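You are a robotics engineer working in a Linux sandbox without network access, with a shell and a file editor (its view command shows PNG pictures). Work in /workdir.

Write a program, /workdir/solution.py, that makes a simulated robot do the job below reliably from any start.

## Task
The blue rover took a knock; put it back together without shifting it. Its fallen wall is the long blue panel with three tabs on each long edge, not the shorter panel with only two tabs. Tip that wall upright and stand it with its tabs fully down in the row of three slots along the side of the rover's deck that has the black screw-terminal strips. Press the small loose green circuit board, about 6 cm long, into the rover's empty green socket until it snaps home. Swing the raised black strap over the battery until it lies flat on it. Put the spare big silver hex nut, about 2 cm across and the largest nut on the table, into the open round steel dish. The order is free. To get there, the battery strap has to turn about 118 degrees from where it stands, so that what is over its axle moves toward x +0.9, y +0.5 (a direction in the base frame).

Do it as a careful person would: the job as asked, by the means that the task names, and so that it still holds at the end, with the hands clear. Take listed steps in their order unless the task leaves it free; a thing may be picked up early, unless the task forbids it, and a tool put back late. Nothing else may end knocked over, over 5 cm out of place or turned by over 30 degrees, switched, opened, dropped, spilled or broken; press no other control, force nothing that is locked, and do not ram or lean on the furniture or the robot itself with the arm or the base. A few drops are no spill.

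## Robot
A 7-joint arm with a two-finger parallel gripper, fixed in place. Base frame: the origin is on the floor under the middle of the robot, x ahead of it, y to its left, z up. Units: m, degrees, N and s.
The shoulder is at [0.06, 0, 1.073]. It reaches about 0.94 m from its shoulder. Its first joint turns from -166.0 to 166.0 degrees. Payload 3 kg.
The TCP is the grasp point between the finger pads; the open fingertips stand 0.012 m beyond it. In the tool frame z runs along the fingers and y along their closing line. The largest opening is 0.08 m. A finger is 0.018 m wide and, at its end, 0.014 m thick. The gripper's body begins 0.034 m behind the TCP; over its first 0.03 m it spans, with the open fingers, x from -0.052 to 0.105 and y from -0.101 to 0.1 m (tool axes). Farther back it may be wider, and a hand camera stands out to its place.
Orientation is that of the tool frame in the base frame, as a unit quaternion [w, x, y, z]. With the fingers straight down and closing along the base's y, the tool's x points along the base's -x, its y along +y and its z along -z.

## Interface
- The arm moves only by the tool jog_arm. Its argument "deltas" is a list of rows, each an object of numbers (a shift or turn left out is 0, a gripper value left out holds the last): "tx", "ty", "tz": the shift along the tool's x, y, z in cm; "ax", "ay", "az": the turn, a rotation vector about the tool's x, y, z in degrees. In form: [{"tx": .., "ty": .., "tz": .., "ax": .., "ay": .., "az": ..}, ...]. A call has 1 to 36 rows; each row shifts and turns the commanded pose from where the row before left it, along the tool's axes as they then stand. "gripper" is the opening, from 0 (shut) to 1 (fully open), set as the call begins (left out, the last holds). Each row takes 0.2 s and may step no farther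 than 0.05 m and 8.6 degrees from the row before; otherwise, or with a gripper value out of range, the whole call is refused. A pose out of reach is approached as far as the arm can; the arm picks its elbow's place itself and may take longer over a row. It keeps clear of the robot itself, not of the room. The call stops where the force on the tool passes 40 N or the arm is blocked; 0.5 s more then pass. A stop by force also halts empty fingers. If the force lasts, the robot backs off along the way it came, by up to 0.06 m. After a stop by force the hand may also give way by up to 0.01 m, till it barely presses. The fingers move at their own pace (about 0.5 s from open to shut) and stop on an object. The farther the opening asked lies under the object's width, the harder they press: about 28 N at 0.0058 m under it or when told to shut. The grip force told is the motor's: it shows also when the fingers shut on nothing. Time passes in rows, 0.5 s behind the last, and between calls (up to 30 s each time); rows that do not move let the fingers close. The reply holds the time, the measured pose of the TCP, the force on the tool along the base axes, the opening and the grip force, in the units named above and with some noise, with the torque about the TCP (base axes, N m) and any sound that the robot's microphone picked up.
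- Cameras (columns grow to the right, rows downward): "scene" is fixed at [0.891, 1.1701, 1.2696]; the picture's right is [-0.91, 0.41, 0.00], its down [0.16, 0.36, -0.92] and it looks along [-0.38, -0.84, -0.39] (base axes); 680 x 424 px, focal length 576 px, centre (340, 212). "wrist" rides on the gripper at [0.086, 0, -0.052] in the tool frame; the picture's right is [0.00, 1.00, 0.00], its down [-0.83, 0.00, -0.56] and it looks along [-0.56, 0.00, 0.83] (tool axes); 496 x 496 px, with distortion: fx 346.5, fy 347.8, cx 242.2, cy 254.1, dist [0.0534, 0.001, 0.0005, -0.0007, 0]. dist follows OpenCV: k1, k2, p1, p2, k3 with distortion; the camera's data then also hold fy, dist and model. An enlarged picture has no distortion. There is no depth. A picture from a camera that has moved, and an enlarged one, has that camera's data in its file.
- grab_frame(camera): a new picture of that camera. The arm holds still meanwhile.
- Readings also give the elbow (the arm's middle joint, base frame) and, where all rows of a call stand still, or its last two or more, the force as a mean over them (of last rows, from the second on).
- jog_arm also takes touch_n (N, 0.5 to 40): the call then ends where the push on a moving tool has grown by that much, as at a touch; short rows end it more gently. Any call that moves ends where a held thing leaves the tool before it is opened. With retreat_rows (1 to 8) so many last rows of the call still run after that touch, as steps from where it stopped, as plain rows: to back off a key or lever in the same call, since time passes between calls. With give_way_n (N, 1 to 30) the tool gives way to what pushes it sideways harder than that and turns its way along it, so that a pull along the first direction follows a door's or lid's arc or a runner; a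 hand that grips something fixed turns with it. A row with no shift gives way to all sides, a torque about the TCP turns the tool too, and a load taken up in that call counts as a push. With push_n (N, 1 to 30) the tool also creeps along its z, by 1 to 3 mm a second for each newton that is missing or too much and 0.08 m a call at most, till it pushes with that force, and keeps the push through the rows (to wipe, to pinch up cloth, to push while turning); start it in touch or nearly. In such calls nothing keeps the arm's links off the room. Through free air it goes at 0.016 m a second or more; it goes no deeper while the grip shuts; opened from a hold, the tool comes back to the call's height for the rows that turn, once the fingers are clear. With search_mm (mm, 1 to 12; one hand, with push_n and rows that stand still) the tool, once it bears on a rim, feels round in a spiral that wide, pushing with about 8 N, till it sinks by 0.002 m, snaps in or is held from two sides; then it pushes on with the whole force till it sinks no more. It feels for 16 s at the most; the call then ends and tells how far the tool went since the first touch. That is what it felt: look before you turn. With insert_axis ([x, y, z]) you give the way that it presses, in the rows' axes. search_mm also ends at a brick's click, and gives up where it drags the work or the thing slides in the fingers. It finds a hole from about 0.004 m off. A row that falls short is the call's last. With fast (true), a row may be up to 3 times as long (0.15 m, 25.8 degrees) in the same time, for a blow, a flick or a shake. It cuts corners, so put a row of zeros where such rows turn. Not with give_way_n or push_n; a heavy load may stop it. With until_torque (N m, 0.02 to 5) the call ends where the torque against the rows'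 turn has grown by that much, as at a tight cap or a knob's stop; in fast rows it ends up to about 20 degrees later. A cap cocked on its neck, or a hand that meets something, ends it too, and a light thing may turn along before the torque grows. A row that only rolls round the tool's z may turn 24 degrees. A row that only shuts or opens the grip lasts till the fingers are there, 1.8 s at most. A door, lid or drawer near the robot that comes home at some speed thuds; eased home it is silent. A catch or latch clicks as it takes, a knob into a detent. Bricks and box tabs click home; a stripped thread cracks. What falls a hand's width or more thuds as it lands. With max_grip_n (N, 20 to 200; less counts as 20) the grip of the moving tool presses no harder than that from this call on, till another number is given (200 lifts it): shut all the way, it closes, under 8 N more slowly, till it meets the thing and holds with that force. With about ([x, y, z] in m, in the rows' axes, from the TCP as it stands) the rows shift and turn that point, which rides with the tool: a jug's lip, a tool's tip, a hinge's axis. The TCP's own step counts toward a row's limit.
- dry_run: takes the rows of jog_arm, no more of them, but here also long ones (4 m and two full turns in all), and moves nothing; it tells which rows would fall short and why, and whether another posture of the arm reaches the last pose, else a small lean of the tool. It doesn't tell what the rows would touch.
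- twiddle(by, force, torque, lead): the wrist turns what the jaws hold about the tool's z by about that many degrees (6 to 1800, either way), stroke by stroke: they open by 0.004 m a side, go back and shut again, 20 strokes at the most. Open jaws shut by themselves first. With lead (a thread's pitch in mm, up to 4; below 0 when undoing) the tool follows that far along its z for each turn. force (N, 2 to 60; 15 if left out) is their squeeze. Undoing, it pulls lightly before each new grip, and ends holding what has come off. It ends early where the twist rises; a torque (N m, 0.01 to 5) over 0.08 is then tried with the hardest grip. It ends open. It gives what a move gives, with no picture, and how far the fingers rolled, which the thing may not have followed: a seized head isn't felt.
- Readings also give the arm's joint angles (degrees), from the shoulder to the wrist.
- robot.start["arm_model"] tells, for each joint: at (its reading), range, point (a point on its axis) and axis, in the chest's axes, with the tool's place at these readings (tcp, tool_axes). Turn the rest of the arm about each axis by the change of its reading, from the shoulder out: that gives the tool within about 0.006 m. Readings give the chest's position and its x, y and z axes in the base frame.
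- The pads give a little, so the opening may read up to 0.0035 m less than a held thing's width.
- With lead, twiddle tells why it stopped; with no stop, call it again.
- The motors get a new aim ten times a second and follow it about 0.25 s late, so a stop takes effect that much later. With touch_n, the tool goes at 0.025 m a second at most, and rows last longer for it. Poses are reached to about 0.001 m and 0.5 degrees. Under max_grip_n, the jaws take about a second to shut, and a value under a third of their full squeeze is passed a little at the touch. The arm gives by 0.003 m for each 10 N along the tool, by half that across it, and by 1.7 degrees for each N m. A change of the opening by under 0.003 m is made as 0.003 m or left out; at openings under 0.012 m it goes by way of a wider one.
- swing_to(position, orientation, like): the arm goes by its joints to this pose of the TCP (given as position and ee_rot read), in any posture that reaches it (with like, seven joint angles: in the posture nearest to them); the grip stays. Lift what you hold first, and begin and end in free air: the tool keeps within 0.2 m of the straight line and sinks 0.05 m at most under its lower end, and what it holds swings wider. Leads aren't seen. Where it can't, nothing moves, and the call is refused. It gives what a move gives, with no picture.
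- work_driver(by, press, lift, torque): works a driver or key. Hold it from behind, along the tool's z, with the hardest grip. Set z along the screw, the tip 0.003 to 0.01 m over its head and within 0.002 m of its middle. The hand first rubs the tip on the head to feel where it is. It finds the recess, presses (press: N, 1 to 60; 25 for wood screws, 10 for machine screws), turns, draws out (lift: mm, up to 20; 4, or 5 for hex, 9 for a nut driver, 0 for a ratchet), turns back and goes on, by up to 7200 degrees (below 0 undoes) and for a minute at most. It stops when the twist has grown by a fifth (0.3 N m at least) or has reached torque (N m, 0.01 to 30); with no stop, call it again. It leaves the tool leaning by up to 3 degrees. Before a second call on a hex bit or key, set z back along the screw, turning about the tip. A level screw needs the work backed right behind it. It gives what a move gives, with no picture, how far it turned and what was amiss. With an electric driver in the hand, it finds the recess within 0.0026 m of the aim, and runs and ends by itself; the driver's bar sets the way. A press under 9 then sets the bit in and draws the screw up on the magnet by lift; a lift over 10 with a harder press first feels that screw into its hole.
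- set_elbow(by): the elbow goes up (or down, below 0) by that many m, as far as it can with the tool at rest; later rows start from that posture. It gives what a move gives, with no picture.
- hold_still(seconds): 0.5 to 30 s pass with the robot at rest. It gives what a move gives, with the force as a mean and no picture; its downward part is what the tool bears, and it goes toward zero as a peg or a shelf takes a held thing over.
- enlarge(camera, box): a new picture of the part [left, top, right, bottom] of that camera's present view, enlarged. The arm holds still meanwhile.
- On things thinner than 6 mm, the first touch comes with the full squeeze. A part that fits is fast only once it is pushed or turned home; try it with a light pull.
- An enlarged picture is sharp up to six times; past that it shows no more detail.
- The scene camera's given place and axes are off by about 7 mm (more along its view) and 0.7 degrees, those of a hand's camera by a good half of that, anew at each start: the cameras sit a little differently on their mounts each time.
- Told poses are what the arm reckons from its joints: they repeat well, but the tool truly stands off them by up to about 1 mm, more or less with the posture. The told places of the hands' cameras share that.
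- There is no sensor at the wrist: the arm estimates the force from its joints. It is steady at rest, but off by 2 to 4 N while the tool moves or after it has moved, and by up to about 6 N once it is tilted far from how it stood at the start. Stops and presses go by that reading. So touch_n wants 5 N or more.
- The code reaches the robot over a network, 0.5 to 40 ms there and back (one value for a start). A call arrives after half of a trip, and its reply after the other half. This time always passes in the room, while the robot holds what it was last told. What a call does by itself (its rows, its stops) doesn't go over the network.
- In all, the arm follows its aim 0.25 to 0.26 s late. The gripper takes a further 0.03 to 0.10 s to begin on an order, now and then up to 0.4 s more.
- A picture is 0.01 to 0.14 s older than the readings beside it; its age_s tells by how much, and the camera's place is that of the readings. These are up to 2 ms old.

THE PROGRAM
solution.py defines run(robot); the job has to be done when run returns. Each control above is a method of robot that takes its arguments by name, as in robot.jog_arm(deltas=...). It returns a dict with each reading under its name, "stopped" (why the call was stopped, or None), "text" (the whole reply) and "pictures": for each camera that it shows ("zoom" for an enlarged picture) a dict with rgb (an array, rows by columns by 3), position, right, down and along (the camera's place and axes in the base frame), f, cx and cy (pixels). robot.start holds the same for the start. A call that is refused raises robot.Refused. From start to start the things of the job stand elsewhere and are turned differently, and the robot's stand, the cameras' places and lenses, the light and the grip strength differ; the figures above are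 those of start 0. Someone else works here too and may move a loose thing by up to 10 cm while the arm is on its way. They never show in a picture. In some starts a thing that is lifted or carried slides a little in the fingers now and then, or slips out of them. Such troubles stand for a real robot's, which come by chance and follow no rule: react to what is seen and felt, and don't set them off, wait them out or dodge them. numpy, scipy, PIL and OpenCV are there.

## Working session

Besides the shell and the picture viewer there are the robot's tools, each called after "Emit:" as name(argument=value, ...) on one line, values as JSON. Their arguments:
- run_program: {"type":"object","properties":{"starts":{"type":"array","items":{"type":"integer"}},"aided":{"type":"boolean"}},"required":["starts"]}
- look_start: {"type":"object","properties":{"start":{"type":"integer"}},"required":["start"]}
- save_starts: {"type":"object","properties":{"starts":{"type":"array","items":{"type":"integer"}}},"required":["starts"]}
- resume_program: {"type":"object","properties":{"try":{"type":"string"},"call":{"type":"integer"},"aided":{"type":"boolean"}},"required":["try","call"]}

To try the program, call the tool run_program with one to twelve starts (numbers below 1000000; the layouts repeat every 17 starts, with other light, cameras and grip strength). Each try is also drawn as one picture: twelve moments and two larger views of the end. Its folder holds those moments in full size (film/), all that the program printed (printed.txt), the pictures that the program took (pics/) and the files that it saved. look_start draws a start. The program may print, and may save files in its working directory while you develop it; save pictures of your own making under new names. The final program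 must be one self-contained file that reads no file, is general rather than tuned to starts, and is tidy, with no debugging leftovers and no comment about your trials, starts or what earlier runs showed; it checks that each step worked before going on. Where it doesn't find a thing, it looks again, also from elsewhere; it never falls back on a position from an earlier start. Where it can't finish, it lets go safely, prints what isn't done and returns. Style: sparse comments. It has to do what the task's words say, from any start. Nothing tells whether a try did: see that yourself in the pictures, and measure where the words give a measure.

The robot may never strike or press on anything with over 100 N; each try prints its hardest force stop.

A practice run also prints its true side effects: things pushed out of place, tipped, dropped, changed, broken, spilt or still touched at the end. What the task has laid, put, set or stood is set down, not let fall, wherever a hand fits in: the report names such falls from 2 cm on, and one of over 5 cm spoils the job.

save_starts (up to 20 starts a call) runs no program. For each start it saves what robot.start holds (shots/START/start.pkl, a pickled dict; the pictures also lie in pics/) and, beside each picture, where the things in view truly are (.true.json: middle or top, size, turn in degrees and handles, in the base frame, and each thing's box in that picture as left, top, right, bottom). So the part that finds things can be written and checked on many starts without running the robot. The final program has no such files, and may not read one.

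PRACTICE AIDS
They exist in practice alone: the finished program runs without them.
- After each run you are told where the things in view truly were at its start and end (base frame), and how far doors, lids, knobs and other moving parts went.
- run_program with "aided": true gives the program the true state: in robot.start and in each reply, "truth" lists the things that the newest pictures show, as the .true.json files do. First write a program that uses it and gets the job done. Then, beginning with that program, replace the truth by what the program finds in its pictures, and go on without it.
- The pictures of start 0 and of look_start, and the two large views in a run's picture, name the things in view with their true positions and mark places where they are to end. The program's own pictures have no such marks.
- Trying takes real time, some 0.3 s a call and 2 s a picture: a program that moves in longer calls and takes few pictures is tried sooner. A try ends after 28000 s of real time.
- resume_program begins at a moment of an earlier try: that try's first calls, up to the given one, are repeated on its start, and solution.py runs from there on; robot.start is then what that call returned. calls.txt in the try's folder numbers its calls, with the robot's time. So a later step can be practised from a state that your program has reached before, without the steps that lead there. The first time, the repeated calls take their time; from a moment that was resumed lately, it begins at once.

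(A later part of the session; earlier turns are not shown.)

Emit:
run_program(starts=[300,301,302,303,304,305,306,307,308,309,310,311], aided=false)

```text
start 300: the program ran to its end; ended at 312 s after 220 calls; force stops 0; side effects: none; picture: runs/057_start300/film.png
truly, at the start (base frame, m): slotted wall panel middle [0.198, 0.447, 0.746], turned -60.0 degrees; rover chassis middle [0.504, 0.358, 0.805], turned 120.0 degrees; battery strap middle [0.54, 0.198, 0.88], turned to 120.0 degrees (shut -3.0, open 170.0); nut middle [0.332, 0.544, 0.744], turned 135.0 degrees; steel parts dish middle [0.279, 0.64, 0.752], turned 49.0 degrees; work lamp switch middle [0.042, 0.515, 0.774], slid to 0.008 (shut 0.0, open 0.008); work lamp cord middle [0.006, 0.63, 0.754]; alcohol pad tin middle [0.113, 0.651, 0.749], turned 135.0 degrees; brass wool middle [0.099, 0.735, 0.76], slid to -0.0 (shut 0.0, open 0.011); brass wool pot middle [0.099, 0.735, 0.752], turned 135.0 degrees; nail brush middle [0.226, 0.735, 0.757], turned -155.0 degrees; controller module middle [0.375, 0.474, 0.742], turned 135.0 degrees
truly, at the end (base frame, m): slotted wall panel middle [0.441, 0.205, 0.849], turned 120.0 degrees; far deck slots top [0.438, 0.211, 0.812], turned 120.0 degrees; rover chassis middle [0.504, 0.358, 0.805], turned 120.0 degrees; battery strap middle [0.58, 0.222, 0.852], turned to -0.4 degrees (shut -3.0, open 170.0); nut middle [0.28, 0.637, 0.751], turned 135.0 degrees; steel parts dish middle [0.279, 0.64, 0.752], turned 49.0 degrees; rover battery middle [0.565, 0.236, 0.839], turned 120.0 degrees; reverse switch middle [0.517, 0.319, 0.837], slid to 0.0 (shut 0.0, open 0.003); controller module middle [0.57, 0.341, 0.849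], turned 120.0 degrees; test button middle [0.506, 0.333, 0.835], slid to -0.0 (shut 0.0, open 0.001); motor nut middle [0.524, 0.183, 0.827], turned 120.0 degrees; caster nut middle [0.482, 0.326, 0.827], turned 120.0 degrees; motor nut middle [0.503, 0.17, 0.827], turned 120.0 degrees; motor nut middle [0.54, 0.155, 0.827], turned 120.0 degrees; caster nut middle [0.531, 0.354, 0.827], turned 120.0 degrees; motor nut middle [0.517, 0.143, 0.827], turned 120.0 degrees
truly, parts that move: battery strap turns from -3 (shut) to 170 (open) degrees: 120 at the start, -0.4 to 120 on the way, -0.4 at the end; work lamp switch slides from 0 (shut) to 8 (open) mm: 8 at the start, 8 to 8 on the way, 8 at the end; brass wool slides from 0 (shut) to 11 (open) mm: -0 at the start, -0 to -0 on the way, -0 at the end; drive wheel turns from 0 (shut) to 360 (open) degrees: 0 at the start, 0 to 0 on the way, 0 at the end; drive wheel turns from 0 (shut) to 360 (open) degrees: 0 at the start, 0 to 0 on the way, 0 at the end; drive wheel turns from 0 (shut) to 360 (open) degrees: 0 at the start, 0 to 0 on the way, 0 at the end; test button slides from 0 (shut) to 1 (open) mm: -0 at the start, -0 to -0 on the way, -0 at the end; reverse switch slides from 0 (shut) to 3 (open) mm: 0 at the start, 0 to 0 on the way, 0 at the end

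start 301: the program ran to its end; ended at 309 s after 235 calls; force stops 0; side effects: none; picture: runs/057_start301/film.png
truly, at the start (base frame, m): slotted wall panel middle [0.198, 0.447, 0.746], turned -60.0 degrees; far deck slots top [0.438, 0.211, 0.812], turned 120.0 degrees; rover chassis middle [0.504, 0.358, 0.805], turned 120.0 degrees; battery strap middle [0.54, 0.198, 0.88], turned to 120.0 degrees (shut -3.0, open 170.0); nut middle [0.332, 0.544, 0.744], turned 135.0 degrees; steel parts dish middle [0.332, 0.658, 0.752], turned 135.0 degrees; motor nut middle [0.503, 0.17, 0.827], turned 120.0 degrees; motor nut middle [0.524, 0.183, 0.827], turned 120.0 degrees; rover battery middle [0.565, 0.236, 0.839], turned 120.0 degrees; motor nut middle [0.517, 0.143, 0.827], turned 120.0 degrees; motor nut middle [0.54, 0.155, 0.827], turned 120.0 degrees; drive wheel middle [0.484, 0.142, 0.778], turned to 0.0 degrees (shut 0.0, open 360.0); timber stand middle [0.559, 0.251, 0.776], turned 120.0 degrees; motor nut middle [0.637, 0.245, 0.827], turned 120.0 degrees; motor nut middle [0.653, 0.218, 0.827], turned 120.0 degrees; motor nut middle [0.661, 0.258, 0.827], turned 120.0 degrees
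truly, at the end (base frame, m): slotted wall panel middle [0.441, 0.206, 0.849], turned 121.0 degrees; far deck slots top [0.438, 0.211, 0.812], turned 120.0 degrees; rover chassis middle [0.504, 0.358, 0.805], turned 120.0 degrees; battery strap middle [0.58, 0.222, 0.852], turned to -0.4 degrees (shut -3.0, open 170.0); nut middle [0.333, 0.658, 0.751], turned 135.0 degrees; steel parts dish middle [0.332, 0.658, 0.752], turned 135.0 degrees; rover battery middle [0.565, 0.236, 0.839], turned 120.0 degrees; reverse switch middle [0.517, 0.319, 0.837], slid to 0.0 (shut 0.0, open 0.003); controller module middle [0.57, 0.341, 0.849], turned 120.0 degrees; test button middle [0.506, 0.333, 0.835], slid to -0.0 (shut 0.0, open 0.001); motor nut middle [0.524, 0.183, 0.827], turned 120.0 degrees; caster nut middle [0.482, 0.326, 0.827], turned 120.0 degrees; motor nut middle [0.503, 0.17, 0.827], turned 120.0 degrees; caster nut middle [0.531, 0.354, 0.827], turned 120.0 degrees; motor nut middle [0.54, 0.155, 0.827], turned 120.0 degrees; motor nut middle [0.517, 0.143, 0.827], turned 120.0 degrees
truly, parts that move: battery strap turns from -3 (shut) to 170 (open) degrees: 120 at the start, -0.4 to 120 on the way, -0.4 at the end; drive wheel turns from 0 (shut) to 360 (open) degrees: 0 at the start, 0 to 0 on the way, 0 at the end; test button slides from 0 (shut) to 1 (open) mm: -0 at the start, -0 to -0 on the way, -0 at the end; work lamp switch slides from 0 (shut) to 8 (open) mm: 8 at the start, 8 to 8 on the way, 8 at the end; brass wool slides from 0 (shut) to 11 (open) mm: -0 at the start, -0 to -0 on the way, -0 at the end; reverse switch slides from 0 (shut) to 3 (open) mm: 0 at the start, 0 to 0 on the way, 0 at the end; light switch slides from 0 (shut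) to 3 (open) mm: 0 at the start, 0 to 0 on the way, 0 at the end; glue gun switch slides from 0 (shut) to 8 (open) mm: 0 at the start, 0 to 0 on the way, 0 at the end

start 302: the program ran to its end; ended at 340 s after 241 calls; force stops 0; side effects: none; picture: runs/057_start302/film.png
truly, at the start (base frame, m): slotted wall panel middle [0.269, 0.518, 0.746], turned -60.0 degrees; far deck slots top [0.508, 0.282, 0.812], turned 120.0 degrees; rover chassis middle [0.574, 0.429, 0.805], turned 120.0 degrees; battery strap middle [0.61, 0.269, 0.88], turned to 120.0 degrees (shut -3.0, open 170.0); nut middle [0.403, 0.615, 0.744], turned 135.0 degrees; steel parts dish middle [0.403, 0.728, 0.752], turned 135.0 degrees; motor nut middle [0.573, 0.241, 0.827], turned 120.0 degrees; motor nut middle [0.595, 0.254, 0.827], turned 120.0 degrees; motor nut middle [0.587, 0.214, 0.827], turned 120.0 degrees; rover battery middle [0.636, 0.307, 0.839], turned 120.0 degrees; motor nut middle [0.611, 0.226, 0.827], turned 120.0 degrees; controller module middle [0.446, 0.544, 0.742], turned 135.0 degrees; drive wheel middle [0.555, 0.212, 0.778], turned to 0.0 degrees (shut 0.0, open 360.0)
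truly, at the end (base frame, m): slotted wall panel middle [0.511, 0.277, 0.849], turned 120.0 degrees; far deck slots top [0.508, 0.282, 0.812], turned 120.0 degrees; rover chassis middle [0.575, 0.429, 0.805], turned 120.0 degrees; battery strap middle [0.651, 0.293, 0.852], turned to -0.4 degrees (shut -3.0, open 170.0); nut middle [0.405, 0.726, 0.751], turned 128.0 degrees; steel parts dish middle [0.406, 0.727, 0.752], turned 136.0 degrees; rover battery middle [0.636, 0.307, 0.839], turned 120.0 degrees; reverse switch middle [0.588, 0.39, 0.837], slid to 0.0 (shut 0.0, open 0.003); test button middle [0.577, 0.404, 0.835], slid to -0.0 (shut 0.0, open 0.001); controller module middle [0.64, 0.412, 0.849], turned 120.0 degrees; motor nut middle [0.595, 0.254, 0.827], turned 120.0 degrees; caster nut middle [0.553, 0.397, 0.827], turned 120.0 degrees; motor nut middle [0.573, 0.241, 0.827], turned 120.0 degrees; caster nut middle [0.601, 0.425, 0.827], turned 120.0 degrees; motor nut middle [0.611, 0.226, 0.827], turned 120.0 degrees; motor nut middle [0.587, 0.214, 0.827], turned 120.0 degrees
truly, parts that move: battery strap turns from -3 (shut) to 170 (open) degrees: 120 at the start, -0.4 to 120 on the way, -0.4 at the end; drive wheel turns from 0 (shut) to 360 (open) degrees: 0 at the start, 0 to 0 on the way, 0 at the end; test button slides from 0 (shut) to 1 (open) mm: -0 at the start, -0 to -0 on the way, -0 at the end; brass wool slides from 0 (shut) to 11 (open) mm: -0 at the start, -0 to -0 on the way, -0 at the end; glue gun switch slides from 0 (shut) to 8 (open) mm: 0 at the start, 0 to 0 on the way, 0 at the end; glue gun trigger slides from 0 (shut) to 8 (open) mm: -0 at the start, -0 to -0 on the way, -0 at the end; reverse switch slides from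 0 (shut) to 3 (open) mm: 0 at the start, 0 to 0 on the way, 0 at the end; light switch slides from 0 (shut) to 3 (open) mm: 0 at the start, 0 to 0 on the way, 0 at the end

start 303: the program ran to its end; ended at 520 s after 365 calls; force stops 0; side effects: none; picture: runs/057_start303/film.png
truly, at the start (base frame, m): slotted wall panel middle [0.198, 0.518, 0.746], turned -60.0 degrees; rover chassis middle [0.504, 0.429, 0.805], turned 120.0 degrees; battery strap middle [0.54, 0.269, 0.88], turned to 120.0 degrees (shut -3.0, open 170.0); nut middle [0.332, 0.615, 0.744], turned 135.0 degrees; steel parts dish middle [0.332, 0.728, 0.752], turned 135.0 degrees; balance board middle [0.59, 0.032, 0.744], turned 135.0 degrees; balance board lead middle [0.624, 0.003, 0.746]; balance wire middle [0.622, 0.156, 0.798]; balance wire middle [0.625, 0.157, 0.799]; start button middle [0.704, 0.013, 0.788], slid to -0.0 (shut 0.0, open 0.002); balance wire middle [0.627, 0.158, 0.798]; balance wire middle [0.63, 0.16, 0.798]; charger mode switch middle [0.733, -0.016, 0.789], slid to 0.0 (shut 0.0, open 0.01); battery power lead middle [0.666, 0.16, 0.799]; battery return lead middle [0.675, 0.166, 0.796]; battery charger middle [0.721, -0.035, 0.762], turned 135.0 degrees
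truly, at the end (base frame, m): slotted wall panel middle [0.441, 0.277, 0.849], turned 120.0 degrees; far deck slots top [0.438, 0.282, 0.812], turned 120.0 degrees; rover chassis middle [0.504, 0.429, 0.805], turned 120.0 degrees; battery strap middle [0.58, 0.293, 0.852], turned to -0.4 degrees (shut -3.0, open 170.0); nut middle [0.332, 0.728, 0.751], turned 135.0 degrees; steel parts dish middle [0.332, 0.728, 0.752], turned 135.0 degrees; rover battery middle [0.565, 0.307, 0.839], turned 120.0 degrees; light switch middle [0.514, 0.388, 0.837], slid to 0.0 (shut 0.0, open 0.003); reverse switch middle [0.517, 0.39, 0.837], slid to 0.0 (shut 0.0, open 0.003); controller module middle [0.57, 0.411, 0.849], turned 121.0 degrees; test button middle [0.506, 0.404, 0.835], slid to -0.0 (shut 0.0, open 0.001); motor nut middle [0.524, 0.254, 0.827], turned 120.0 degrees; caster nut middle [0.482, 0.397, 0.827], turned 120.0 degrees; motor nut middle [0.503, 0.241, 0.827], turned 120.0 degrees; motor nut middle [0.54, 0.226, 0.827], turned 120.0 degrees; caster nut middle [0.531, 0.425, 0.827], turned 120.0 degrees
truly, parts that move: battery strap turns from -3 (shut) to 170 (open) degrees: 120 at the start, -0.4 to 120 on the way, -0.4 at the end; start button slides from 0 (shut) to 2 (open) mm: -0 at the start, -0 to -0 on the way, -0 at the end; charger mode switch slides from 0 (shut) to 10 (open) mm: 0 at the start, 0 to 0 on the way, 0 at the end; drive wheel turns from 0 (shut) to 360 (open) degrees: 0 at the start, 0 to 0 on the way, 0 at the end; test button slides from 0 (shut) to 1 (open) mm: -0 at the start, -0 to -0 on the way, -0 at the end; work lamp switch slides from 0 (shut) to 8 (open) mm: 8 at the start, 8 to 8 on the way, 8 at the end; brass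 wool slides from 0 (shut) to 11 (open) mm: -0 at the start, -0 to -0 on the way, -0 at the end; glue gun switch slides from 0 (shut) to 8 (open) mm: 0 at the start, 0 to 0 on the way, 0 at the end

start 304: the program ran to its end; ended at 337 s after 246 calls; force stops 0; side effects: none; picture: runs/057_start304/film.png
truly, at the start (base frame, m): slotted wall panel middle [0.269, 0.518, 0.746], turned -60.0 degrees; far deck slots top [0.508, 0.282, 0.812], turned 120.0 degrees; rover chassis middle [0.574, 0.429, 0.805], turned 120.0 degrees; battery strap middle [0.61, 0.269, 0.88], turned to 120.0 degrees (shut -3.0, open 170.0); nut middle [0.403, 0.615, 0.744], turned 135.0 degrees; steel parts dish middle [0.403, 0.728, 0.752], turned 135.0 degrees; work lamp switch middle [0.113, 0.585, 0.774], slid to 0.008 (shut 0.0, open 0.008); work lamp cord middle [0.077, 0.701, 0.754]; alcohol pad tin middle [0.184, 0.721, 0.749], turned 135.0 degrees; controller module middle [0.446, 0.544, 0.742], turned 135.0 degrees
truly, at the end (base frame, m): slotted wall panel middle [0.511, 0.276, 0.849], turned 120.0 degrees; far deck slots top [0.508, 0.282, 0.812], turned 120.0 degrees; rover chassis middle [0.574, 0.429, 0.805], turned 120.0 degrees; battery strap middle [0.651, 0.293, 0.852], turned to -0.4 degrees (shut -3.0, open 170.0); nut middle [0.402, 0.728, 0.751], turned 126.0 degrees; steel parts dish middle [0.403, 0.728, 0.752], turned 135.0 degrees; rover battery middle [0.636, 0.307, 0.839], turned 120.0 degrees; light switch middle [0.585, 0.388, 0.837], slid to 0.0 (shut 0.0, open 0.003); reverse switch middle [0.588, 0.39, 0.837], slid to 0.0 (shut 0.0, open 0.003); controller module middle [0.64, 0.411, 0.849], turned 120.0 degrees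; test button middle [0.577, 0.404, 0.835], slid to -0.0 (shut 0.0, open 0.001); motor nut middle [0.595, 0.254, 0.827], turned 120.0 degrees; caster nut middle [0.553, 0.397, 0.827], turned 120.0 degrees; motor nut middle [0.573, 0.241, 0.827], turned 120.0 degrees; motor nut middle [0.611, 0.226, 0.827], turned 120.0 degrees; caster nut middle [0.601, 0.425, 0.827], turned 120.0 degrees
truly, parts that move: battery strap turns from -3 (shut) to 170 (open) degrees: 120 at the start, -0.4 to 120 on the way, -0.4 at the end; work lamp switch slides from 0 (shut) to 8 (open) mm: 8 at the start, 8 to 8 on the way, 8 at the end; drive wheel turns from 0 (shut) to 360 (open) degrees: 0 at the start, 0 to 0 on the way, 0 at the end; drive wheel turns from 0 (shut) to 360 (open) degrees: 0 at the start, 0 to 0 on the way, 0 at the end; drive wheel turns from 0 (shut) to 360 (open) degrees: 0 at the start, 0 to 0 on the way, 0 at the end; test button slides from 0 (shut) to 1 (open) mm: -0 at the start, -0 to -0 on the way, -0 at the end; glue gun switch slides from 0 (shut) to 8 (open) mm: 0 at the start, 0 to 0 on the way, 0 at the end; glue gun trigger slides from 0 (shut) to 8 (open) mm: -0 at the start, -0 to -0 on the way, -0 at the end

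start 305: the program ran to its end; ended at 480 s after 344 calls; force stops 0; side effects: none; picture: runs/057_start305/film.png
truly, at the start (base frame, m): slotted wall panel middle [0.198, 0.518, 0.746], turned -60.0 degrees; far deck slots top [0.438, 0.282, 0.812], turned 120.0 degrees; rover chassis middle [0.504, 0.429, 0.805], turned 120.0 degrees; battery strap middle [0.54, 0.269, 0.88], turned to 120.0 degrees (shut -3.0, open 170.0); nut middle [0.332, 0.615, 0.744], turned 135.0 degrees; steel parts dish middle [0.332, 0.728, 0.752], turned 135.0 degrees; controller module middle [0.375, 0.544, 0.742], turned 135.0 degrees; motor nut middle [0.524, 0.254, 0.827], turned 120.0 degrees; rover battery middle [0.565, 0.307, 0.839], turned 120.0 degrees
truly, at the end (base frame, m): slotted wall panel middle [0.441, 0.275, 0.849], turned 120.0 degrees; far deck slots top [0.438, 0.282, 0.812], turned 120.0 degrees; rover chassis middle [0.504, 0.429, 0.805], turned 120.0 degrees; battery strap middle [0.58, 0.293, 0.852], turned to -0.4 degrees (shut -3.0, open 170.0); nut middle [0.332, 0.728, 0.751], turned 127.0 degrees; steel parts dish middle [0.332, 0.728, 0.752], turned 135.0 degrees; rover battery middle [0.565, 0.307, 0.839], turned 120.0 degrees; reverse switch middle [0.517, 0.389, 0.837], slid to 0.0 (shut 0.0, open 0.003); controller module middle [0.57, 0.411, 0.849], turned 120.0 degrees; test button middle [0.506, 0.404, 0.835], slid to -0.0 (shut 0.0, open 0.001); motor nut middle [0.524, 0.254, 0.827], turned 120.0 degrees; motor nut middle [0.503, 0.24, 0.827], turned 120.0 degrees; caster nut middle [0.482, 0.397, 0.827], turned 120.0 degrees; motor nut middle [0.54, 0.226, 0.827], turned 120.0 degrees; caster nut middle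 [0.53, 0.425, 0.827], turned 120.0 degrees; motor nut middle [0.517, 0.214, 0.827], turned 120.0 degrees
truly, parts that move: battery strap turns from -3 (shut) to 170 (open) degrees: 120 at the start, -0.4 to 120 on the way, -0.4 at the end; drive wheel turns from 0 (shut) to 360 (open) degrees: 0 at the start, 0 to 0 on the way, 0 at the end; test button slides from 0 (shut) to 1 (open) mm: -0 at the start, -0 to -0 on the way, -0 at the end; brass wool slides from 0 (shut) to 11 (open) mm: -0 at the start, -0 to -0 on the way, -0 at the end; work lamp switch slides from 0 (shut) to 8 (open) mm: 8 at the start, 8 to 8 on the way, 8 at the end; glue gun switch slides from 0 (shut) to 8 (open) mm: 0 at the start, 0 to 0 on the way, 0 at the end; glue gun trigger slides from 0 (shut) to 8 (open) mm: -0 at the start, -0 to -0 on the way, -0 at the end; reverse switch slides from 0 (shut) to 3 (open) mm: 0 at the start, 0 to 0 on the way, 0 at the end

start 306: the program ran to its end; ended at 921 s after 1081 calls; force stops 0; side effects: none; picture: runs/057_start306/film.png
truly, at the start (base frame, m): slotted wall panel middle [0.269, 0.518, 0.746], turned -60.0 degrees; far deck slots top [0.508, 0.282, 0.812], turned 120.0 degrees; rover chassis middle [0.574, 0.429, 0.805], turned 120.0 degrees; battery strap middle [0.61, 0.269, 0.88], turned to 120.0 degrees (shut -3.0, open 170.0); nut middle [0.403, 0.615, 0.744], turned 135.0 degrees; steel parts dish middle [0.322, 0.7, 0.752], turned -138.0 degrees; work lamp switch middle [0.113, 0.585, 0.774], slid to 0.008 (shut 0.0, open 0.008); work lamp plug middle [-0.002, 0.712, 0.782], turned 135.0 degrees; work lamp cord middle [0.077, 0.701, 0.754]; alcohol pad tin middle [0.184, 0.721, 0.749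], turned 135.0 degrees
truly, at the end (base frame, m): slotted wall panel middle [0.512, 0.279, 0.849], turned 119.0 degrees; far deck slots top [0.508, 0.285, 0.812], turned 119.0 degrees; rover chassis middle [0.577, 0.431, 0.805], turned 119.0 degrees; battery strap middle [0.651, 0.294, 0.852], turned to -0.4 degrees (shut -3.0, open 170.0); nut middle [0.323, 0.7, 0.751], turned 102.0 degrees; steel parts dish middle [0.322, 0.7, 0.752], turned -138.0 degrees; rover battery middle [0.636, 0.308, 0.839], turned 119.0 degrees; reverse switch middle [0.589, 0.391, 0.837], slid to 0.0 (shut 0.0, open 0.003); controller module middle [0.642, 0.412, 0.849], turned 120.0 degrees; test button middle [0.579, 0.406, 0.835], slid to -0.0 (shut 0.0, open 0.001); motor nut middle [0.594, 0.256, 0.827], turned 119.0 degrees; motor nut middle [0.573, 0.243, 0.827], turned 119.0 degrees; caster nut middle [0.555, 0.399, 0.827], turned 119.0 degrees; motor nut middle [0.61, 0.227, 0.827], turned 119.0 degrees; caster nut middle [0.603, 0.426, 0.827], turned 119.0 degrees; motor nut middle [0.586, 0.216, 0.827], turned 119.0 degrees
truly, parts that move: battery strap turns from -3 (shut) to 170 (open) degrees: 120 at the start, -0.4 to 120 on the way, -0.4 at the end; work lamp switch slides from 0 (shut) to 8 (open) mm: 8 at the start, 8 to 8 on the way, 8 at the end; drive wheel turns from 0 (shut) to 360 (open) degrees: 0 at the start, 0 to 0 on the way, 0 at the end; test button slides from 0 (shut) to 1 (open) mm: -0 at the start, -0 to -0 on the way, -0 at the end; brass wool slides from 0 (shut) to 11 (open) mm: -0 at the start, -0 to -0 on the way, -0 at the end; glue gun switch slides from 0 (shut) to 8 (open) mm: 0 at the start, 0 to 0 on the way, 0 at the end; glue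 gun trigger slides from 0 (shut) to 8 (open) mm: -0 at the start, -0 to -0 on the way, -0 at the end; reverse switch slides from 0 (shut) to 3 (open) mm: 0 at the start, 0 to 0 on the way, 0 at the end

start 307: the program ran to its end; ended at 323 s after 217 calls; force stops 0; side effects: none; picture: runs/057_start307/film.png
truly, at the start (base frame, m): slotted wall panel middle [0.269, 0.518, 0.746], turned -60.0 degrees; far deck slots top [0.508, 0.282, 0.812], turned 120.0 degrees; rover chassis middle [0.574, 0.429, 0.805], turned 120.0 degrees; battery strap middle [0.61, 0.269, 0.88], turned to 120.0 degrees (shut -3.0, open 170.0); nut middle [0.403, 0.615, 0.744], turned 135.0 degrees; steel parts dish middle [0.332, 0.709, 0.752], turned 137.0 degrees; work lamp switch middle [0.113, 0.585, 0.774], slid to 0.008 (shut 0.0, open 0.008); work lamp cord middle [0.077, 0.701, 0.754]; alcohol pad tin middle [0.184, 0.721, 0.749], turned 135.0 degrees; controller module middle [0.446, 0.544, 0.742], turned 135.0 degrees
truly, at the end (base frame, m): slotted wall panel middle [0.512, 0.277, 0.849], turned 120.0 degrees; far deck slots top [0.508, 0.282, 0.812], turned 120.0 degrees; rover chassis middle [0.575, 0.429, 0.805], turned 120.0 degrees; battery strap middle [0.651, 0.293, 0.852], turned to -0.4 degrees (shut -3.0, open 170.0); nut middle [0.334, 0.709, 0.751], turned 135.0 degrees; steel parts dish middle [0.333, 0.709, 0.752], turned 138.0 degrees; rover battery middle [0.636, 0.307, 0.839], turned 120.0 degrees; reverse switch middle [0.588, 0.39, 0.837], slid to 0.0 (shut 0.0, open 0.003); controller module middle [0.641, 0.412, 0.849], turned 120.0 degrees; test button middle [0.577, 0.404, 0.835], slid to -0.0 (shut 0.0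, open 0.001); motor nut middle [0.595, 0.254, 0.827], turned 120.0 degrees; motor nut middle [0.574, 0.241, 0.827], turned 120.0 degrees; caster nut middle [0.553, 0.397, 0.827], turned 120.0 degrees; motor nut middle [0.611, 0.226, 0.827], turned 120.0 degrees; caster nut middle [0.601, 0.425, 0.827], turned 120.0 degrees; motor nut middle [0.587, 0.214, 0.827], turned 120.0 degrees
truly, parts that move: battery strap turns from -3 (shut) to 170 (open) degrees: 120 at the start, -0.4 to 120 on the way, -0.4 at the end; work lamp switch slides from 0 (shut) to 8 (open) mm: 8 at the start, 8 to 8 on the way, 8 at the end; test button slides from 0 (shut) to 1 (open) mm: -0 at the start, -0 to -0 on the way, -0 at the end; drive wheel turns from 0 (shut) to 360 (open) degrees: 0 at the start, 0 to 0 on the way, 0 at the end; brass wool slides from 0 (shut) to 11 (open) mm: -0 at the start, -0 to -0 on the way, -0 at the end; glue gun trigger slides from 0 (shut) to 8 (open) mm: -0 at the start, -0 to -0 on the way, -0 at the end; reverse switch slides from 0 (shut) to 3 (open) mm: 0 at the start, 0 to 0 on the way, 0 at the end; light switch slides from 0 (shut) to 3 (open) mm: 0 at the start, 0 to 0 on the way, 0 at the end

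start 308: the program ran to its end; ended at 311 s after 225 calls; force stops 0; side effects: none; picture: runs/057_start308/film.png
truly, at the start (base frame, m): slotted wall panel middle [0.198, 0.518, 0.746], turned -60.0 degrees; far deck slots top [0.438, 0.282, 0.812], turned 120.0 degrees; rover chassis middle [0.504, 0.429, 0.805], turned 120.0 degrees; battery strap middle [0.54, 0.269, 0.88], turned to 120.0 degrees (shut -3.0, open 170.0); nut middle [0.332, 0.615, 0.744], turned 135.0 degrees; steel parts dish middle [0.283, 0.72, 0.752], turned -36.0 degrees; motor nut middle [0.517, 0.214, 0.827], turned 120.0 degrees; motor nut middle [0.503, 0.241, 0.827], turned 120.0 degrees; motor nut middle [0.54, 0.226, 0.827], turned 120.0 degrees; motor nut middle [0.524, 0.254, 0.827], turned 120.0 degrees; drive wheel middle [0.484, 0.212, 0.778], turned to 0.0 degrees (shut 0.0, open 360.0); rover battery middle [0.565, 0.307, 0.839], turned 120.0 degrees; balance wire middle [0.622, 0.156, 0.798]; balance wire middle [0.625, 0.157, 0.799]; balance wire middle [0.627, 0.158, 0.798]; balance wire middle [0.63, 0.16, 0.798]
truly, at the end (base frame, m): slotted wall panel middle [0.441, 0.275, 0.849], turned 120.0 degrees; far deck slots top [0.438, 0.282, 0.812], turned 120.0 degrees; rover chassis middle [0.504, 0.429, 0.805], turned 120.0 degrees; battery strap middle [0.58, 0.293, 0.852], turned to -0.4 degrees (shut -3.0, open 170.0); nut middle [0.282, 0.723, 0.751], turned 135.0 degrees; steel parts dish middle [0.283, 0.72, 0.752], turned -36.0 degrees; rover battery middle [0.565, 0.307, 0.839], turned 120.0 degrees; reverse switch middle [0.517, 0.39, 0.837], slid to 0.0 (shut 0.0, open 0.003); controller module middle [0.57, 0.411,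 0.849], turned 120.0 degrees; test button middle [0.506, 0.404, 0.835], slid to -0.0 (shut 0.0, open 0.001); motor nut middle [0.524, 0.254, 0.827], turned 120.0 degrees; caster nut middle [0.482, 0.397, 0.827], turned 120.0 degrees; motor nut middle [0.503, 0.241, 0.827], turned 120.0 degrees; caster nut middle [0.531, 0.425, 0.827], turned 120.0 degrees; motor nut middle [0.54, 0.226, 0.827], turned 120.0 degrees; motor nut middle [0.517, 0.214, 0.827], turned 120.0 degrees
truly, parts that move: battery strap turns from -3 (shut) to 170 (open) degrees: 120 at the start, -0.4 to 120 on the way, -0.4 at the end; drive wheel turns from 0 (shut) to 360 (open) degrees: 0 at the start, 0 to 0 on the way, 0 at the end; test button slides from 0 (shut) to 1 (open) mm: -0 at the start, -0 to -0 on the way, -0 at the end; brass wool slides from 0 (shut) to 11 (open) mm: -0 at the start, -0 to -0 on the way, -0 at the end; work lamp switch slides from 0 (shut) to 8 (open) mm: 8 at the start, 8 to 8 on the way, 8 at the end; reverse switch slides from 0 (shut) to 3 (open) mm: -0 at the start, -0 to -0 on the way, 0 at the end; light switch slides from 0 (shut) to 3 (open) mm: -0 at the start, -0 to -0 on the way, 0 at the end; glue gun trigger slides from 0 (shut) to 8 (open) mm: -0 at the start, -0 to -0 on the way, -0 at the end

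start 309: the program ran to its end; ended at 378 s after 253 calls; force stops 0; side effects: none; picture: runs/057_start309/film.png
truly, at the start (base frame, m): slotted wall panel middle [0.269, 0.447, 0.746], turned -60.0 degrees; rover chassis middle [0.574, 0.358, 0.805], turned 120.0 degrees; battery strap middle [0.61, 0.198, 0.88], turned to 120.0 degrees (shut -3.0, open 170.0); nut middle [0.403, 0.544, 0.744], turned 135.0 degrees; steel parts dish middle [0.359, 0.651, 0.752], turned -41.0 degrees; work lamp switch middle [0.113, 0.515, 0.774], slid to 0.008 (shut 0.0, open 0.008); work lamp cord middle [0.077, 0.63, 0.754]; alcohol pad tin middle [0.184, 0.651, 0.749], turned 135.0 degrees; brass wool pot middle [0.17, 0.735, 0.752], turned 135.0 degrees
truly, at the end (base frame, m): slotted wall panel middle [0.512, 0.205, 0.849], turned 120.0 degrees; far deck slots top [0.508, 0.211, 0.812], turned 120.0 degrees; rover chassis middle [0.574, 0.358, 0.805], turned 120.0 degrees; battery strap middle [0.651, 0.222, 0.852], turned to -0.4 degrees (shut -3.0, open 170.0); nut middle [0.358, 0.65, 0.751], turned 135.0 degrees; steel parts dish middle [0.359, 0.651, 0.752], turned -41.0 degrees; rover battery middle [0.636, 0.236, 0.839], turned 120.0 degrees; reverse switch middle [0.588, 0.319, 0.837], slid to 0.0 (shut 0.0, open 0.003); controller module middle [0.64, 0.341, 0.849], turned 120.0 degrees; test button middle [0.577, 0.333, 0.835], slid to -0.0 (shut 0.0, open 0.001); motor nut middle [0.595, 0.183, 0.827], turned 120.0 degrees; caster nut middle [0.553, 0.326, 0.827], turned 120.0 degrees; motor nut middle [0.573, 0.17, 0.827], turned 120.0 degrees; motor nut middle [0.611, 0.155, 0.827], turned 120.0 degrees; caster nut middle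 [0.601, 0.354, 0.827], turned 120.0 degrees; motor nut middle [0.587, 0.143, 0.827], turned 120.0 degrees
truly, parts that move: battery strap turns from -3 (shut) to 170 (open) degrees: 120 at the start, -0.4 to 120 on the way, -0.4 at the end; work lamp switch slides from 0 (shut) to 8 (open) mm: 8 at the start, 8 to 8 on the way, 8 at the end; drive wheel turns from 0 (shut) to 360 (open) degrees: 0 at the start, 0 to 0 on the way, 0 at the end; tape lock slides from 0 (shut) to 6 (open) mm: 0 at the start, 0 to 0 on the way, 0 at the end; tape hook slides from 0 (shut) to 58 (open) mm: -0 at the start, -0 to -0 on the way, -0 at the end; test button slides from 0 (shut) to 1 (open) mm: -0 at the start, -0 to -0 on the way, -0 at the end; glue gun switch slides from 0 (shut) to 8 (open) mm: 0 at the start, 0 to 0 on the way, 0 at the end; brass wool slides from 0 (shut) to 11 (open) mm: -0 at the start, -0 to -0 on the way, -0 at the end

start 310: the program ran to its end; ended at 595 s after 453 calls; force stops 7, the hardest at 40 N; side effects: none; picture: runs/057_start310/film.png
truly, at the start (base frame, m): slotted wall panel middle [0.269, 0.447, 0.746], turned -60.0 degrees; far deck slots top [0.508, 0.211, 0.812], turned 120.0 degrees; rover chassis middle [0.574, 0.358, 0.805], turned 120.0 degrees; battery strap middle [0.61, 0.198, 0.88], turned to 120.0 degrees (shut -3.0, open 170.0); nut middle [0.403, 0.544, 0.744], turned 135.0 degrees; steel parts dish middle [0.324, 0.622, 0.752], turned 137.0 degrees; motor nut middle [0.573, 0.17, 0.827], turned 120.0 degrees; motor nut middle [0.595, 0.183, 0.827], turned 120.0 degrees; motor nut middle [0.587, 0.143, 0.827], turned 120.0 degrees; rover battery middle [0.636, 0.236, 0.839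], turned 120.0 degrees; motor nut middle [0.611, 0.155, 0.827], turned 120.0 degrees; drive wheel middle [0.555, 0.142, 0.778], turned to 0.0 degrees (shut 0.0, open 360.0); timber stand middle [0.63, 0.251, 0.776], turned 120.0 degrees; controller module middle [0.446, 0.474, 0.742], turned 135.0 degrees; motor nut middle [0.708, 0.245, 0.827], turned 120.0 degrees; motor nut middle [0.724, 0.218, 0.827], turned 120.0 degrees
truly, at the end (base frame, m): slotted wall panel middle [0.511, 0.206, 0.849], turned 120.0 degrees; far deck slots top [0.508, 0.211, 0.812], turned 120.0 degrees; rover chassis middle [0.574, 0.358, 0.805], turned 120.0 degrees; battery strap middle [0.651, 0.222, 0.852], turned to -0.4 degrees (shut -3.0, open 170.0); nut middle [0.324, 0.622, 0.751], turned 135.0 degrees; steel parts dish middle [0.324, 0.622, 0.752], turned 137.0 degrees; rover battery middle [0.636, 0.236, 0.839], turned 120.0 degrees; light switch middle [0.585, 0.317, 0.837], slid to 0.0 (shut 0.0, open 0.003); controller module middle [0.64, 0.341, 0.849], turned 120.0 degrees; test button middle [0.577, 0.333, 0.835], slid to -0.0 (shut 0.0, open 0.001); motor nut middle [0.595, 0.183, 0.827], turned 120.0 degrees; caster nut middle [0.553, 0.326, 0.827], turned 120.0 degrees; motor nut middle [0.573, 0.17, 0.827], turned 120.0 degrees; caster nut middle [0.601, 0.354, 0.827], turned 120.0 degrees; motor nut middle [0.611, 0.155, 0.827], turned 120.0 degrees; motor nut middle [0.587, 0.143, 0.827], turned 120.0 degrees
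truly, parts that move: battery strap turns from -3 (shut) to 170 (open) degrees: 120 at the start, -0.4 to 120 on the way, -0.4 at the end; drive wheel turns from 0 (shut) to 360 (open) degrees: 0 at the start, 0 to 0 on the way, 0 at the end; test button slides from 0 (shut) to 1 (open) mm: -0 at the start, -0 to -0 on the way, -0 at the end; brass wool slides from 0 (shut) to 11 (open) mm: -0 at the start, -0 to -0 on the way, -0 at the end; work lamp switch slides from 0 (shut) to 8 (open) mm: 8 at the start, 8 to 8 on the way, 8 at the end; reverse switch slides from 0 (shut) to 3 (open) mm: 0 at the start, 0 to 0 on the way, 0 at the end; light switch slides from 0 (shut) to 3 (open) mm: 0 at the start, 0 to 0 on the way, 0 at the end; glue gun trigger slides from 0 (shut) to 8 (open) mm: -0 at the start, -0 to -0 on the way, -0 at the end

start 311: the program ran to its end; ended at 336 s after 241 calls; force stops 0; side effects: none; picture: runs/057_start311/film.png
truly, at the start (base frame, m): slotted wall panel middle [0.234, 0.482, 0.746], turned -60.0 degrees; far deck slots top [0.473, 0.246, 0.812], turned 120.0 degrees; rover chassis middle [0.539, 0.393, 0.805], turned 120.0 degrees; battery strap middle [0.575, 0.234, 0.88], turned to 120.0 degrees (shut -3.0, open 170.0); nut middle [0.368, 0.58, 0.744], turned 135.0 degrees; steel parts dish middle [0.32, 0.685, 0.752], turned 142.0 degrees; motor nut middle [0.538, 0.205, 0.827], turned 120.0 degrees; motor nut middle [0.559, 0.219, 0.827], turned 120.0 degrees; motor nut middle [0.552, 0.179, 0.827], turned 120.0 degrees; rover battery middle [0.6, 0.271, 0.839], turned 120.0 degrees; motor nut middle [0.575, 0.19, 0.827], turned 120.0 degrees; caster nut middle [0.518, 0.361, 0.827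], turned 120.0 degrees; drive wheel middle [0.52, 0.177, 0.778], turned to 0.0 degrees (shut 0.0, open 360.0); motor nut middle [0.673, 0.281, 0.827], turned 120.0 degrees; motor nut middle [0.688, 0.253, 0.827], turned 120.0 degrees; timber stand middle [0.595, 0.286, 0.776], turned 120.0 degrees
truly, at the end (base frame, m): slotted wall panel middle [0.475, 0.241, 0.849], turned 120.0 degrees; far deck slots top [0.473, 0.246, 0.812], turned 120.0 degrees; rover chassis middle [0.539, 0.394, 0.805], turned 120.0 degrees; battery strap middle [0.616, 0.257, 0.852], turned to -0.4 degrees (shut -3.0, open 170.0); nut middle [0.321, 0.684, 0.751], turned 135.0 degrees; steel parts dish middle [0.322, 0.684, 0.752], turned 142.0 degrees; rover battery middle [0.6, 0.271, 0.839], turned 120.0 degrees; light switch middle [0.55, 0.353, 0.837], slid to 0.0 (shut 0.0, open 0.003); reverse switch middle [0.553, 0.354, 0.837], slid to 0.0 (shut 0.0, open 0.003); controller module middle [0.605, 0.376, 0.849], turned 120.0 degrees; test button middle [0.542, 0.369, 0.835], slid to -0.0 (shut 0.0, open 0.001); motor nut middle [0.559, 0.219, 0.827], turned 120.0 degrees; motor nut middle [0.538, 0.205, 0.827], turned 120.0 degrees; caster nut middle [0.518, 0.361, 0.827], turned 120.0 degrees; motor nut middle [0.575, 0.19, 0.827], turned 120.0 degrees; caster nut middle [0.566, 0.389, 0.827], turned 120.0 degrees
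truly, parts that move: battery strap turns from -3 (shut) to 170 (open) degrees: 120 at the start, -0.4 to 120 on the way, -0.4 at the end; drive wheel turns from 0 (shut) to 360 (open) degrees: 0 at the start, 0 to 0 on the way, 0 at the end; test button slides from 0 (shut) to 1 (open) mm: -0 at the start, -0 to -0 on the way, -0 at the end; brass wool slides from 0 (shut) to 11 (open) mm: -0 at the start, -0 to -0 on the way, -0 at the end; work lamp switch slides from 0 (shut) to 8 (open) mm: 8 at the start, 8 to 8 on the way, 8 at the end; reverse switch slides from 0 (shut) to 3 (open) mm: 0 at the start, 0 to 0 on the way, 0 at the end; light switch slides from 0 (shut) to 3 (open) mm: 0 at the start, 0 to 0 on the way, 0 at the end; glue gun trigger slides from 0 (shut) to 8 (open) mm: -0 at the start, -0 to -0 on the way, -0 at the end
```

```bash
cd /workdir; cmp solution.py final.py && echo same; cmp solution.py old/final_v10.py && echo same10; wc solution.py; ls runs | tail -15; for s in 306 310; do echo == $s; cat runs/057_start$s/printed.txt | head -30; done
```

```text
same
same10
 1306  7408 62338 solution.py
056_start206
056_start207
056_start211
057_start300
057_start301
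057_start302
057_start303
057_start304
057_start305
057_start306
057_start307
057_start308
057_start309
057_start310
057_start311
== 306
== 310
```

```bash
cd /workdir; cat sq.py; cat sh.py; python3 sq.py 057 310 | head -150
```

```text
import sys,glob,os
def seq(run,s):
    d=f'runs/{run:03d}_start{s}'
    pics=sorted(int(os.path.basename(f).split('_')[0]) for f in glob.glob(d+'/pics/*.png'))[2:]
    L=[l.split() for l in open(d+'/calls.txt')]
    out='';last=-1;i=0
    for l in L:
        t=float(l[1])
        if int(t//40)>last: out+=f' [{int(t)}s #{l[0]}]'; last=int(t//40)
        if l[3] in('grab_frame','enlarge'):
            out+=('G' if l[3][0]=='g' else 'z')+(str(pics[i]) if i<len(pics) else '')+' '; i+=1
        else: out+={'jog_arm':'j','swing_to':'S'}.get(l[3],'')
    print(s,out)
if __name__=='__main__': seq(int(sys.argv[1]),sys.argv[2])
import cv2, numpy as np, glob
def sheet(run, names, cols, f='v/m.png', size=256):
    ims=[]
    for r,n in names:
        im=cv2.imread(glob.glob(f'runs/{run:03d}_start{r}/pics/{n:03d}_*.png')[0]); im=cv2.resize(im,(size,size),interpolation=cv2.INTER_AREA)
        cv2.putText(im,f'{r}:{n}',(3,14),0,0.5,(0,0,255),2); ims.append(im)
    while len(ims)%cols: ims.append(np.zeros_like(ims[0]))
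    cv2.imwrite(f,np.vstack([np.hstack(ims[i:i+cols]) for i in range(0,len(ims),cols)]))
310  [0s #1]G1 jjG7 jG11 jG16 jG21 jG25 jG30 jj [41s #30]jjjjjG44 jG50 z51 z52 jjG58 z59 jz64  [85s #54]jjjz71 jjjjG80 z81 z82 jG86 z87 jG92 z93 jz99  [126s #84]jjjjjjjjG112 z113 jG118 z119 jz123 jz127 jz132 z133 j [164s #116]jjjjjjG146 z147 jG151 z152 jz156 jz161 jz165 z166 jjj [202s #148]jjjjG179 z180 jG184 z185 jz189 jz193 jz198 z199 jjjjj [240s #180]jjG211 z212 jG217 z218 jz222 jz226 jz230 z231 jjjjjjjG244 z245  [281s #217]jG249 z250 jz254 jz258 jz262 z263 jjjjjjjG276 z277 jG281 z282 jz286  [320s #256]jz290 jz294 z295 jjjjjjjG307 z308 jG313 z314 jz318 jz322 jz326 z327  [363s #295]jjjjjjjG339 z340 jjG346  [402s #311]jjjjjjjjG358 z359 z360 jG365 j [440s #330]jG369 G370 jG374 jG377 jG380 jjjjjjjjjjj [480s #360]jjjG404 jG408 jG412 jjG418 z419 z420 jG424 z425 jG429 z430 jz434  [520s #396]jz438 jz442 z443 jz448 jjjjjjjjjjG464 z465 j [560s #427]z469 jz473 jz478 jjjjjjjjjG491 jG495 
```

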